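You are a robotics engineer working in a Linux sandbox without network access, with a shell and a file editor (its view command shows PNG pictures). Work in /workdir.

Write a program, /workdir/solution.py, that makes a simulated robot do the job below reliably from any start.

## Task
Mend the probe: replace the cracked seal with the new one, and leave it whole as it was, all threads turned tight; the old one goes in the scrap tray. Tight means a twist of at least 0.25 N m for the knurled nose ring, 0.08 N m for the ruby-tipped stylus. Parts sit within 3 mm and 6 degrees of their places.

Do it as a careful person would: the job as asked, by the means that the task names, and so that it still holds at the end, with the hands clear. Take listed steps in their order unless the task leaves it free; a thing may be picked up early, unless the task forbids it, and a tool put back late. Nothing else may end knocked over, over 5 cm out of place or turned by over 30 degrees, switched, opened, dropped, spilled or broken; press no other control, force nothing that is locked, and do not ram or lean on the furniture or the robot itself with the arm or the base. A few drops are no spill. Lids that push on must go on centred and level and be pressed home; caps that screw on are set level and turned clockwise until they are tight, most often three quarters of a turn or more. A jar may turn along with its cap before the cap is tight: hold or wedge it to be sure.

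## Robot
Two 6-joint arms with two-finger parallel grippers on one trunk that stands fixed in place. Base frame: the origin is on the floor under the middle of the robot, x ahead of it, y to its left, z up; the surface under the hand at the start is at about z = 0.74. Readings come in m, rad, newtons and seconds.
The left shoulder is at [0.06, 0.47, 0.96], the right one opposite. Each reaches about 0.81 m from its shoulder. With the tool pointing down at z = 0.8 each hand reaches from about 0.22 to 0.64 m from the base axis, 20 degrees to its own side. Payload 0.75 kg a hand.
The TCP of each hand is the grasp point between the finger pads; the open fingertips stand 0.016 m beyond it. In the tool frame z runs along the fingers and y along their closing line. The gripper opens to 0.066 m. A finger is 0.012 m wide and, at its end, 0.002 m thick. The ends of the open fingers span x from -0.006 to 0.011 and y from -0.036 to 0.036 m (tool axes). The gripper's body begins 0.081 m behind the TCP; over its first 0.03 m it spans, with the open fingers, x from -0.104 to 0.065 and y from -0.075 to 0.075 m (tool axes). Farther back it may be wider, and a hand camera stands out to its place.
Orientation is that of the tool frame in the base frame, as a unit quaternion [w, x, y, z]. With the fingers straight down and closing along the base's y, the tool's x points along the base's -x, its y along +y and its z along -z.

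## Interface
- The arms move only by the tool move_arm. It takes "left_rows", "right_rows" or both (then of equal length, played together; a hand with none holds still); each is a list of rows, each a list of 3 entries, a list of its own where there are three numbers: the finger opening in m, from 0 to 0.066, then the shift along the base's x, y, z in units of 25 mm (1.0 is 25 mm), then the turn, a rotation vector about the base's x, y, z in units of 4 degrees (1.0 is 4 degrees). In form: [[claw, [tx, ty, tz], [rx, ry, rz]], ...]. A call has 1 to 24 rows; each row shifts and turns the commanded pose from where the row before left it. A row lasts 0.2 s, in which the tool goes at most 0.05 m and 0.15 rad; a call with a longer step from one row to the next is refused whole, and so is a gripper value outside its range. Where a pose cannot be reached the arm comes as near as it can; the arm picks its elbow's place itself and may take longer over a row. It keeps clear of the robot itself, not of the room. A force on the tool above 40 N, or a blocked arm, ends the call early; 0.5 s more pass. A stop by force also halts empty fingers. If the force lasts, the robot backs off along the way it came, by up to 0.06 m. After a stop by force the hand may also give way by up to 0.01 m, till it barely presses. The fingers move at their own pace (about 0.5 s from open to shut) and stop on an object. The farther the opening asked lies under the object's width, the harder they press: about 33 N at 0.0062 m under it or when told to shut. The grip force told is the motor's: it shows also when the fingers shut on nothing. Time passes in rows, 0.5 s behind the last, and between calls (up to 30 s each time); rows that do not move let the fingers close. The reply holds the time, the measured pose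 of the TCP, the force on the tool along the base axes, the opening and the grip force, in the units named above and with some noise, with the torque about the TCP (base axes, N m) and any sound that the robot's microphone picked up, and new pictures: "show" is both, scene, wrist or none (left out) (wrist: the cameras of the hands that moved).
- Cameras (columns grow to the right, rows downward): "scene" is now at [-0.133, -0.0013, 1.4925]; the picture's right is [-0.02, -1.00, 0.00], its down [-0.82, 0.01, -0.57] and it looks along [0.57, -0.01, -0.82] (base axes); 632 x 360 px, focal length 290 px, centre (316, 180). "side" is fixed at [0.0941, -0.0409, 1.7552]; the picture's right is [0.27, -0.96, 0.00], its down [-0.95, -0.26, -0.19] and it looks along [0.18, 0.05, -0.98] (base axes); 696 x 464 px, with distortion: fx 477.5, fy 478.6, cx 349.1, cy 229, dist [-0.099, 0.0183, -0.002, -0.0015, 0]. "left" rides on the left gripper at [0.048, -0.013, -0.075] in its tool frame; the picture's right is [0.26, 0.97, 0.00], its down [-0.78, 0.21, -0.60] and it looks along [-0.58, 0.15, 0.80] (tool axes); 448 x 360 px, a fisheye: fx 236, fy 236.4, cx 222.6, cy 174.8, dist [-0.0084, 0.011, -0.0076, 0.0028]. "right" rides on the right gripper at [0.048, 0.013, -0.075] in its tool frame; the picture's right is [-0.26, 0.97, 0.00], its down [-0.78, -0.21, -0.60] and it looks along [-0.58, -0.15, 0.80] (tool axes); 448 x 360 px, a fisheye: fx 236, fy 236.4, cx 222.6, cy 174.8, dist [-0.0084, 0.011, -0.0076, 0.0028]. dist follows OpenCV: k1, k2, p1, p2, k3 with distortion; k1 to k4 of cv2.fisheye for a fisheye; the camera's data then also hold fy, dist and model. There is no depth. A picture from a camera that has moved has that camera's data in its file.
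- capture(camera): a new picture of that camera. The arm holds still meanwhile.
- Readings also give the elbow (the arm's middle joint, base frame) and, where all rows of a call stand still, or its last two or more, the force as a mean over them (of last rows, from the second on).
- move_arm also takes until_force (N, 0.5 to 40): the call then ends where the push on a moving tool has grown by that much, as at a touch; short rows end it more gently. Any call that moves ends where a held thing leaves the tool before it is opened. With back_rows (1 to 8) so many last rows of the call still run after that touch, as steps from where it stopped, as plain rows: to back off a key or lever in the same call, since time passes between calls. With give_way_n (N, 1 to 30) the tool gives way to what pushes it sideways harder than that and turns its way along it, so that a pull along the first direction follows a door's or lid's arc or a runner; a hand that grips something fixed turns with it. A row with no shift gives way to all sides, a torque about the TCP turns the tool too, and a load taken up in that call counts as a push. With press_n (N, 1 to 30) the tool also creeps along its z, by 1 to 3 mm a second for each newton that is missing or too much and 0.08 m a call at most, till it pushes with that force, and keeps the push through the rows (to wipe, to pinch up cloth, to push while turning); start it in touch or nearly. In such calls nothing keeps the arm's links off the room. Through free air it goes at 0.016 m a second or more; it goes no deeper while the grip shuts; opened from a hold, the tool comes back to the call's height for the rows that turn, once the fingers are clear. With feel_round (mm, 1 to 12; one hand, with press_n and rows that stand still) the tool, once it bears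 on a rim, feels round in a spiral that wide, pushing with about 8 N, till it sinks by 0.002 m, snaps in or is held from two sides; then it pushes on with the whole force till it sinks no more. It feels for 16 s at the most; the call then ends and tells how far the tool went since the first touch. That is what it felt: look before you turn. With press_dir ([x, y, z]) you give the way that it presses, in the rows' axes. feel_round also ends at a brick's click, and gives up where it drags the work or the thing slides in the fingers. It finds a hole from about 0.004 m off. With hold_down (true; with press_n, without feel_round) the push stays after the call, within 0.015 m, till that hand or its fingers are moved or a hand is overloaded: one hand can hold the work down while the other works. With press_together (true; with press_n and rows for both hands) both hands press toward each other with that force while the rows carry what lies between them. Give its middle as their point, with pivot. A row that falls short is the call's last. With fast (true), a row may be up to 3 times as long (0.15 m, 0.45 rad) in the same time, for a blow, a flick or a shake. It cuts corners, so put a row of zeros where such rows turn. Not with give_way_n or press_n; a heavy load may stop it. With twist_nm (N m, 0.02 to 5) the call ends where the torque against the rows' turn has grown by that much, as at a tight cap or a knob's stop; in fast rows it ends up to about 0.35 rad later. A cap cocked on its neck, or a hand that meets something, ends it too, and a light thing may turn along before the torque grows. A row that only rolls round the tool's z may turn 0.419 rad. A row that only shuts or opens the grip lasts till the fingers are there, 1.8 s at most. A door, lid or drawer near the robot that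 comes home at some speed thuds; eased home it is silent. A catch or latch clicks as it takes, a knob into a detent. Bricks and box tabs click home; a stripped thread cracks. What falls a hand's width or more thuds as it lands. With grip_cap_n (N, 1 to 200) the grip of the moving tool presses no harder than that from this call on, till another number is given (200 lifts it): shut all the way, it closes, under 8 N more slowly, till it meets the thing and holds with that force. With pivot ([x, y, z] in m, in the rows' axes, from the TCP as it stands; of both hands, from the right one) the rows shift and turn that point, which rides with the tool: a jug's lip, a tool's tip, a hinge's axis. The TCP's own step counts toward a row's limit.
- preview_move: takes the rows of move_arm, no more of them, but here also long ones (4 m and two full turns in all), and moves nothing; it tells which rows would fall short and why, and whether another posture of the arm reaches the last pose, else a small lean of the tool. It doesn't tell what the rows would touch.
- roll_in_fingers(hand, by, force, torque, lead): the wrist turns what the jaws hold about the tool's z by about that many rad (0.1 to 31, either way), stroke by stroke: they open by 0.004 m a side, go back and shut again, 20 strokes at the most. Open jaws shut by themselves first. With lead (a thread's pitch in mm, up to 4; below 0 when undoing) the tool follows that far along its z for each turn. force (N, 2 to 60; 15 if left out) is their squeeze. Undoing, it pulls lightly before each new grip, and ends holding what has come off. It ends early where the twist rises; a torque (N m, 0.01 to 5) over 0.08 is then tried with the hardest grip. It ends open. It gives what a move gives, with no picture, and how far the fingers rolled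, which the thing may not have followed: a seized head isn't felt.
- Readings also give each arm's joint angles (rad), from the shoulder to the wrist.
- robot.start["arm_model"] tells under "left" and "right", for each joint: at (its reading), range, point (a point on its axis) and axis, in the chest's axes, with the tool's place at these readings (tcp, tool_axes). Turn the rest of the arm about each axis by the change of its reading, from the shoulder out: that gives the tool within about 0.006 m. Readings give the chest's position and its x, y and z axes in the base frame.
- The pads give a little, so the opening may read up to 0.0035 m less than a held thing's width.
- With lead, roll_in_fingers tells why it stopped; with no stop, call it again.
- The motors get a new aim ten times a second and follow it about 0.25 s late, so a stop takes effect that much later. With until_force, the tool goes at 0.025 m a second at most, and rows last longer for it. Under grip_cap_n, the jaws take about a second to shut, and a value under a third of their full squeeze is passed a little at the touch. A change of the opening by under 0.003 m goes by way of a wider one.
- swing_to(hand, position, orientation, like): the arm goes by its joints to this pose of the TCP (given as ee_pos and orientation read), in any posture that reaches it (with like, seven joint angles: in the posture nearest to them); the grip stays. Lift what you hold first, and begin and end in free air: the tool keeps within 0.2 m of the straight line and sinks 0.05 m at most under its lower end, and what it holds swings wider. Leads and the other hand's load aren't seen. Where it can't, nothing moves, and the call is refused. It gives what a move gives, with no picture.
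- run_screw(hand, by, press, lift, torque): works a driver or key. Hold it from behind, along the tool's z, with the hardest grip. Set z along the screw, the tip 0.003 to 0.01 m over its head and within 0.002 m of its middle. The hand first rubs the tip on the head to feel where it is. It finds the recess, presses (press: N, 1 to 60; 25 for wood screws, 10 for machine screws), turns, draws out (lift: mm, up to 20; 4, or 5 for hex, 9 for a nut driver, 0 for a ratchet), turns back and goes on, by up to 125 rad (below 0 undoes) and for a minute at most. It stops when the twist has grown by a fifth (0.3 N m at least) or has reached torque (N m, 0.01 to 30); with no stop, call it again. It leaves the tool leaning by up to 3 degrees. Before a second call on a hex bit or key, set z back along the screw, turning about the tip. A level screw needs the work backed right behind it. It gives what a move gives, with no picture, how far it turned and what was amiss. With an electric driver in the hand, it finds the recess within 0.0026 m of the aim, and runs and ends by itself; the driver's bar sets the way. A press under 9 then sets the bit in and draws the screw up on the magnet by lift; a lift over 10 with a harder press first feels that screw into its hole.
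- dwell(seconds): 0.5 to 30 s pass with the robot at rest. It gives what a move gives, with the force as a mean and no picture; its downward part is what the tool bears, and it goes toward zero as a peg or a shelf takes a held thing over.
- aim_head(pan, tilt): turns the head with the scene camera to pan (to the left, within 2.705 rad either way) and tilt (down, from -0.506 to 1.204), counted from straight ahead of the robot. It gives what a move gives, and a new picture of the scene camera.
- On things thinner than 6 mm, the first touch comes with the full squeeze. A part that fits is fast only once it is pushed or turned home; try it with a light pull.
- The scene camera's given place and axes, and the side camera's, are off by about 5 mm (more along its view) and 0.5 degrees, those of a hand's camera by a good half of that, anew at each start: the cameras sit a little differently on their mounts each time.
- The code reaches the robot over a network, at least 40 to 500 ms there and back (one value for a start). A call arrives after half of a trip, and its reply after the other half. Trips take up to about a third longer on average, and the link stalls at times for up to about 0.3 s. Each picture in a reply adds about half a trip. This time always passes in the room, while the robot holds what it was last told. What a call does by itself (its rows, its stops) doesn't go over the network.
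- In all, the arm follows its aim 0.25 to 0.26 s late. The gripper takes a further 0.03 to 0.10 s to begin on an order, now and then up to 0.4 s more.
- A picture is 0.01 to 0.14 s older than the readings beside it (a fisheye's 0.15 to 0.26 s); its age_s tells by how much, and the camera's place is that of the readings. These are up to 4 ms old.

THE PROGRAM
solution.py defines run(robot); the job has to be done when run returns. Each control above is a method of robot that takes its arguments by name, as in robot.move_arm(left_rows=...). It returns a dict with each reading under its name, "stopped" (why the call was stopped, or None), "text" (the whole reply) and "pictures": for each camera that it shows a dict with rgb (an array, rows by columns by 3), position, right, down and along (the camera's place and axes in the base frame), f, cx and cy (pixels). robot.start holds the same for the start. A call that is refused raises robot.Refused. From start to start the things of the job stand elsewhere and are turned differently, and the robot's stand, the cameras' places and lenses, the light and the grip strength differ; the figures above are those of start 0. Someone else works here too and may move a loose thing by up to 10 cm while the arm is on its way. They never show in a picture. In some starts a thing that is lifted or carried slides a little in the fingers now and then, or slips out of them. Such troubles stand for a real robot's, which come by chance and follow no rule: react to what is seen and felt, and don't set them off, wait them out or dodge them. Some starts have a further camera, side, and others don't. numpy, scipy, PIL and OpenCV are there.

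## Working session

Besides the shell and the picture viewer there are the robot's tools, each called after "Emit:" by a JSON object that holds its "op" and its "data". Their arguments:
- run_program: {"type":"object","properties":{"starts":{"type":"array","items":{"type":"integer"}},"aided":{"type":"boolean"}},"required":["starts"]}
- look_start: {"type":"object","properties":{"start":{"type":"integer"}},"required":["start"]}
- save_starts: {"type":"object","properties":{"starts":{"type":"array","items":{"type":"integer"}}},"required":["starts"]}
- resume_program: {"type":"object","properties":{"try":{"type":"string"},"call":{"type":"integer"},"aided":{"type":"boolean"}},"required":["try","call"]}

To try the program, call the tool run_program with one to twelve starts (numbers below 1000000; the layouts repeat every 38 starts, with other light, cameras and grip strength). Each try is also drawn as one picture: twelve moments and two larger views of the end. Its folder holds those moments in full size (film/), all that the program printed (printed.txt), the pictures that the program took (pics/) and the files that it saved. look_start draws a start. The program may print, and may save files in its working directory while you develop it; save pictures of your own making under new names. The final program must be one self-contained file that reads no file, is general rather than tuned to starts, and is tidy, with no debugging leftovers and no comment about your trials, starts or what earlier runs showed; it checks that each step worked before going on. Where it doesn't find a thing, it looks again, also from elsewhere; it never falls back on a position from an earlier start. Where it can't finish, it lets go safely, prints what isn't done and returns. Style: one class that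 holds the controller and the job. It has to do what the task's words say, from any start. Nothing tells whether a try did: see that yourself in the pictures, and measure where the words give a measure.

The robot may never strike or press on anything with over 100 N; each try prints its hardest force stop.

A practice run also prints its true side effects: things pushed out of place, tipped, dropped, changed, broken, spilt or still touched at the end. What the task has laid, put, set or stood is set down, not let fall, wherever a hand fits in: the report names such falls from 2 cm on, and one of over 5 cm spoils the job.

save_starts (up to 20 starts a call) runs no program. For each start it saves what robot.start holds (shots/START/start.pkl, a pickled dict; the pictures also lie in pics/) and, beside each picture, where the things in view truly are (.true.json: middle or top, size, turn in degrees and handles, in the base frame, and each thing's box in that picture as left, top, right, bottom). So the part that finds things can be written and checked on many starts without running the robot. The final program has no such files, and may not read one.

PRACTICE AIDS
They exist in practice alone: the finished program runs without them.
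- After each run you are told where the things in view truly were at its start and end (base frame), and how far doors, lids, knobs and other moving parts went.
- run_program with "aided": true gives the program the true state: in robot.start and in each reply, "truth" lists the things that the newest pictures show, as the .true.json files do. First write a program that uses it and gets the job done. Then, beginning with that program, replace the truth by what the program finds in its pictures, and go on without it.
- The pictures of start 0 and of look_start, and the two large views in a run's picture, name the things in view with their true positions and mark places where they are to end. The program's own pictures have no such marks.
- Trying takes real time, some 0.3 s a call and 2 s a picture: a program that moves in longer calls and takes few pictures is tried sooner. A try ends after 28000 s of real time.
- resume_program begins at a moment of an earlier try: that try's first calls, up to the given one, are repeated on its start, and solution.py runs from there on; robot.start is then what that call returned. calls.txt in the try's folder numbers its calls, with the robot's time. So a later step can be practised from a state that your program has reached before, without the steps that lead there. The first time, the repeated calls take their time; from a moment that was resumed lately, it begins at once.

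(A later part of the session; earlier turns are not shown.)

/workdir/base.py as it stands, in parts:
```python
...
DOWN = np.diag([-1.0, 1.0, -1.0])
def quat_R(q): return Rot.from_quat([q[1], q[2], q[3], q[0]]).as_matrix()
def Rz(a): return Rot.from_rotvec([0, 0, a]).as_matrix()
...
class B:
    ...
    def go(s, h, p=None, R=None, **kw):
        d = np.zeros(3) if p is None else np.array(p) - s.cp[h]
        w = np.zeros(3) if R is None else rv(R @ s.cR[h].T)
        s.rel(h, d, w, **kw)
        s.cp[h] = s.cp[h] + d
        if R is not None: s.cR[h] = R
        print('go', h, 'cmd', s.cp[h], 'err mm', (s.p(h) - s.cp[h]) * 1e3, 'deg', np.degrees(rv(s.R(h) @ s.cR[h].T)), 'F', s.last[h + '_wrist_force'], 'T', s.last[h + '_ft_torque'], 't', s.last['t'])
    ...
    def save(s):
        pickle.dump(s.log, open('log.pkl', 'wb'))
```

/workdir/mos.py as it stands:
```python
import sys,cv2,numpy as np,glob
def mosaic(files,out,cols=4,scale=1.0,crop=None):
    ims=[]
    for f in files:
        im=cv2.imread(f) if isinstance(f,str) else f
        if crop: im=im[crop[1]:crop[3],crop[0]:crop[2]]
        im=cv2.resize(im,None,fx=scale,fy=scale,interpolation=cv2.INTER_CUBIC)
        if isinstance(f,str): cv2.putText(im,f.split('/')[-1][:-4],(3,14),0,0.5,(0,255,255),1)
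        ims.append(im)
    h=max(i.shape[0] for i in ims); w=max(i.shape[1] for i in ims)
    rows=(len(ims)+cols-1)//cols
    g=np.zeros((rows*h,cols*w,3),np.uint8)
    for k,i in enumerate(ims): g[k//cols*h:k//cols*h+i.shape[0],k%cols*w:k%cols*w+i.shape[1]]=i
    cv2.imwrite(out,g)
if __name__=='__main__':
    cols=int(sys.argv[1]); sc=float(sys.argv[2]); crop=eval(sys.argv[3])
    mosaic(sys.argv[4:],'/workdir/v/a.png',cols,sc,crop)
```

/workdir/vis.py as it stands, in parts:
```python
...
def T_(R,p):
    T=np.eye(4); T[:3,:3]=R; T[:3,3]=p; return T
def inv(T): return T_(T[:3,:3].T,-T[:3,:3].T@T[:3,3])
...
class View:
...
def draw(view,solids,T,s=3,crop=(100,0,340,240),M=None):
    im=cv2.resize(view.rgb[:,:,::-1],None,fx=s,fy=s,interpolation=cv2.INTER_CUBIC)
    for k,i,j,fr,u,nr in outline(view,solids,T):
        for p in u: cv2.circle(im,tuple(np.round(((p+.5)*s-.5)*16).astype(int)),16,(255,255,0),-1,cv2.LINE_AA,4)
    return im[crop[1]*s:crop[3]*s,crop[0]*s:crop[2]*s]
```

View /workdir/v/a.png

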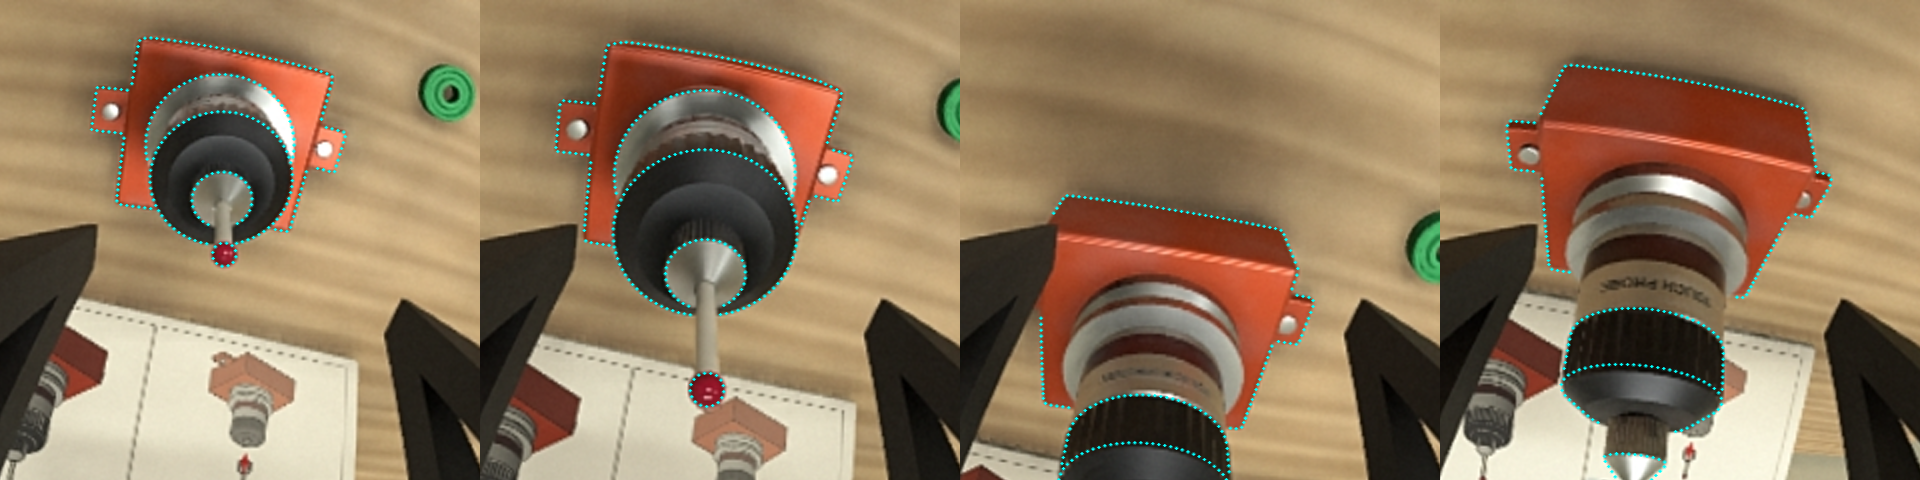

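```bash
cd /workdir; cat > fing.py <<'E'
from vis import *
from mos import mosaic
import glob
F=dict(x0=-6,x1=6,t=2,z=16,x0b=-11,x1b=11,tb=14,x0o=-11,x1o=11,y0=0,yb=0,xt0=-6,xt1=6)
def fingers(F,gap):
    d=type('o',(),F); g=gap*500; out=[]
    for s in (-1,1):
        V=[(d.x0,g+d.y0,d.z),(d.x1,g+d.y0,d.z),(d.xt0,g+d.t,d.z),(d.xt1,g+d.t,d.z),(d.x0b,g+d.yb,-14),(d.x1b,g+d.yb,-14),(d.x0o,g+d.tb,-14),(d.x1o,g+d.tb,-14)]
        out.append((np.array(V)*[1,s,1]*1e-3,'black'))
    return out
if __name__=='__main__':
    L=pickle.load(open('runs/004_start0/log.pkl','rb'))
    ims=[]
    for k in (-10,-6,-4,-2):
        rd=L[k][2]; v=View(L[k+1][2]['pictures']['left'])
        Tt=T_(quat_R(rd['left_orientation']),rd['left_ee_pos'])
        print(rd['left_finger_gap'],inv(Tt)@v.T)
        ims.append(draw(v,fingers(F,rd['left_finger_gap']),inv(v.T)@Tt,3,(60,80,380,260)))
    mosaic(ims,'v/a.png',2)
E
python3 fing.py
```

```text
0.066 [[ 0.2569 -0.7745 -0.5781  0.0482]
 [ 0.9664  0.2071  0.152  -0.0133]
 [ 0.002  -0.5977  0.8017 -0.0747]
 [ 0.      0.      0.      1.    ]]
0.032 [[ 0.2572 -0.7745 -0.5779  0.0482]
 [ 0.9664  0.2072  0.1524 -0.0133]
 [ 0.0017 -0.5977  0.8017 -0.0748]
 [ 0.      0.      0.      1.    ]]
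0.016 [[ 0.2574 -0.7745 -0.5779  0.0482]
 [ 0.9663  0.2072  0.1526 -0.0133]
 [ 0.0015 -0.5977  0.8017 -0.0749]
 [ 0.      0.      0.      1.    ]]
0.0 [[ 0.2575 -0.7743 -0.578   0.0483]
 [ 0.9663  0.2072  0.1529 -0.0132]
 [ 0.0014 -0.5979  0.8016 -0.075 ]
 [ 0.      0.      0.      1.    ]]
```

View /workdir/v/a.png

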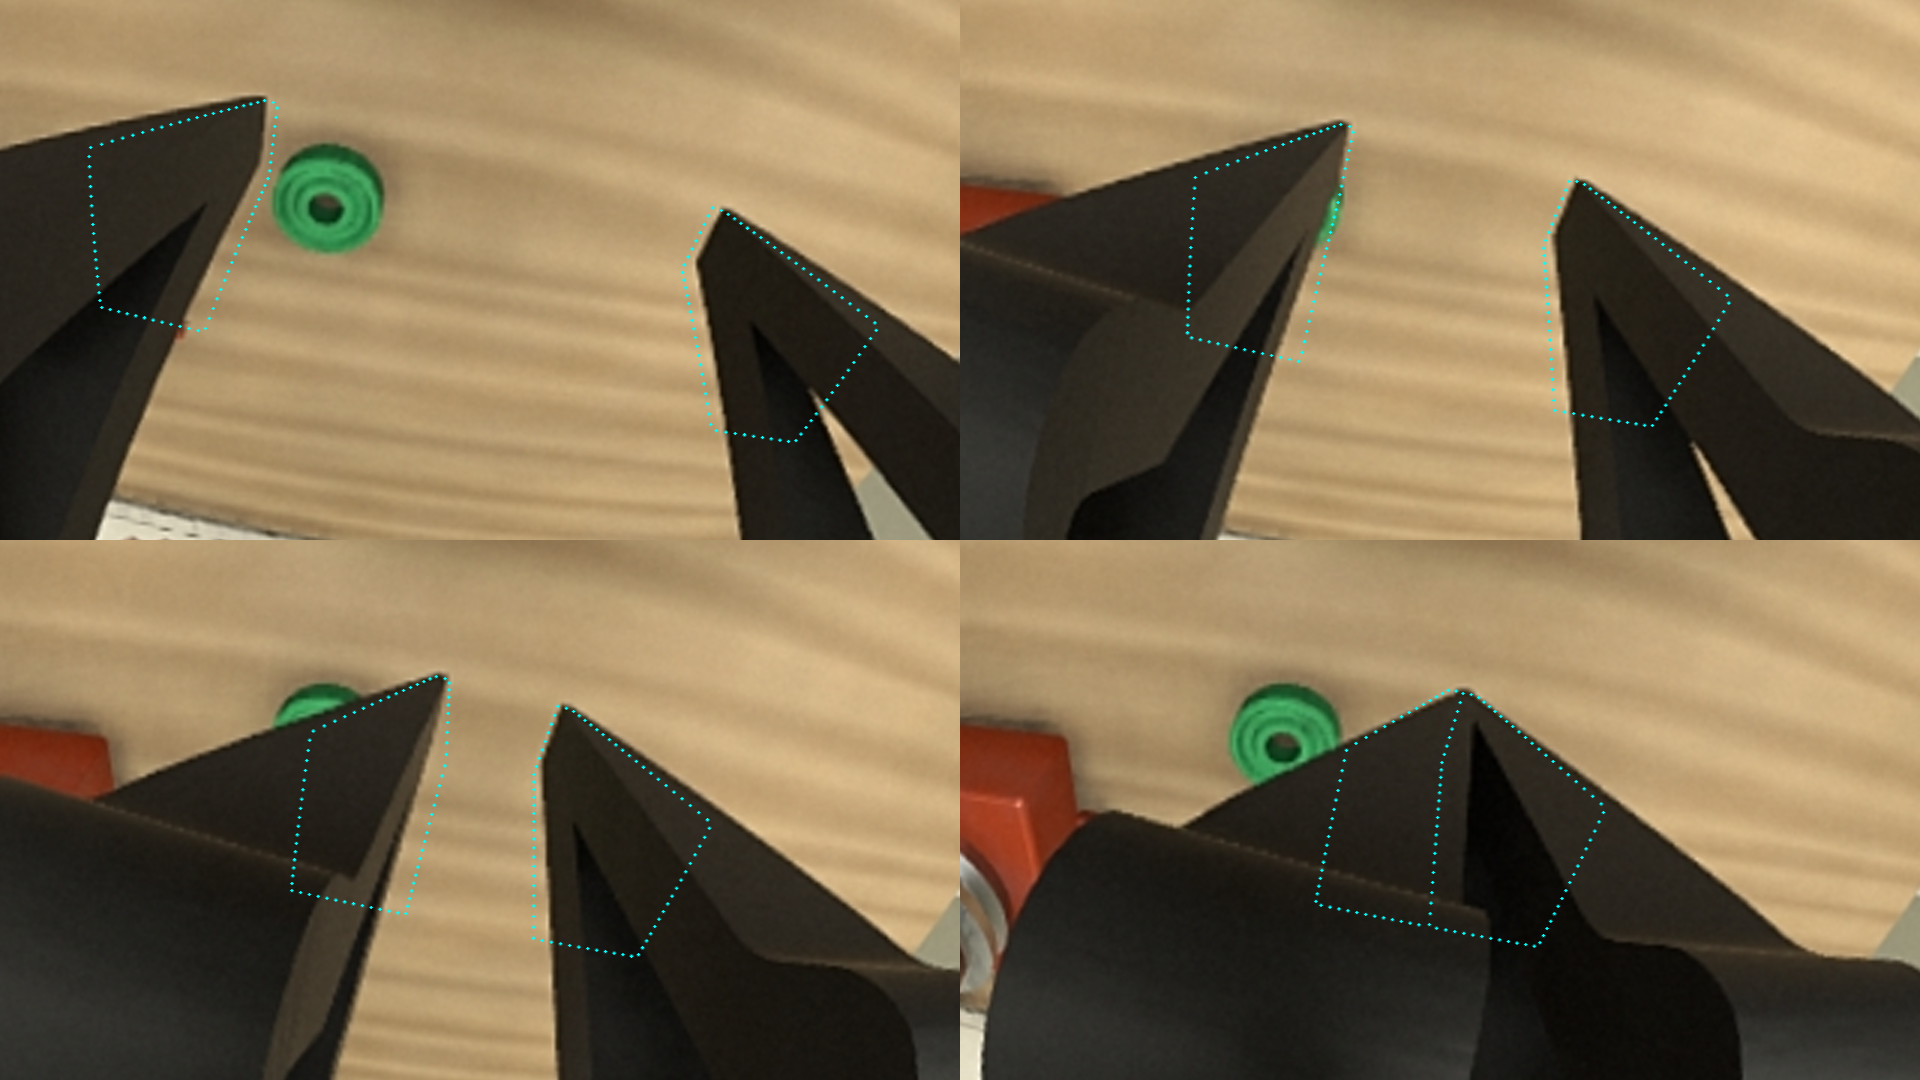

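```bash
cd /workdir; cat base.py > solution.py; cat >> solution.py <<'E'
def run(robot):
    b = B(robot)
    tr={t['name']:t for t in robot.start['truth']}
    P=np.array(tr['knurled nose ring']['centre']); 
    b.log.append(('start',None,{k:v for k,v in robot.start.items() if k!='pictures'}))
    park={'left':[0.22,0.40,1.08],'right':[0.22,-0.40,1.08]}
    for h in park: b.go(h,park[h],DOWN)
    r=robot.aim_head(pan=0.0,tilt=0.95); b.log.append(('scene','scene',r))
    for h in park:
        sh=np.array([0.06,0.47 if h=='left' else -0.47]); d=P[:2]-sh; D=np.linalg.norm(d); u=d/D; a0=np.arctan2(u[1],u[0])
        def shot(xy,z,a,g=0.066,tag='probe',still=3):
            b.go(h,np.r_[xy,z],Rz(a)@DOWN,g=g,still=still); rd=b.last; r=robot.capture(camera=h); rd['pictures']=r['pictures']; b.log.append((tag,h,rd))
        xy=sh+u*min(D,0.575)
        shot(sh+u*min(D,0.54),0.98,a0)
        for a in ([0,0.8,1.6,0,-0.8,-1.6] if D<0.6 else [0,0.5,-0.5]): shot(xy,0.935,a0+a)
        for g in (0.066,0.045,0.022): shot(xy,0.935,a0-np.sign(a0)*-1.3,g,'fing',4)
        for rad,da,z in [(0.5,0,0.94),(0.44,0,0.85),(0.38,0,0.79),(0.5,0.2,0.85),(0.5,0.2,0.79),(0.55,0.2,0.79),(0.55,0.2,0.94),(0.45,-0.2,0.94),(0.45,-0.2,0.80),(0.45,-0.2,0.98)]:
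            a=a0+da*np.sign(a0); xy=sh+min(rad,D-0.07 if da==0 else 1)*np.array([np.cos(a),np.sin(a)]); e=P[:2]-xy
            shot(xy,z,np.clip(np.arctan2(e[1],e[0]),a0-2,a0+2))
        b.go(h,park[h],DOWN)
    b.save()
E
```

```text
(no output)
```

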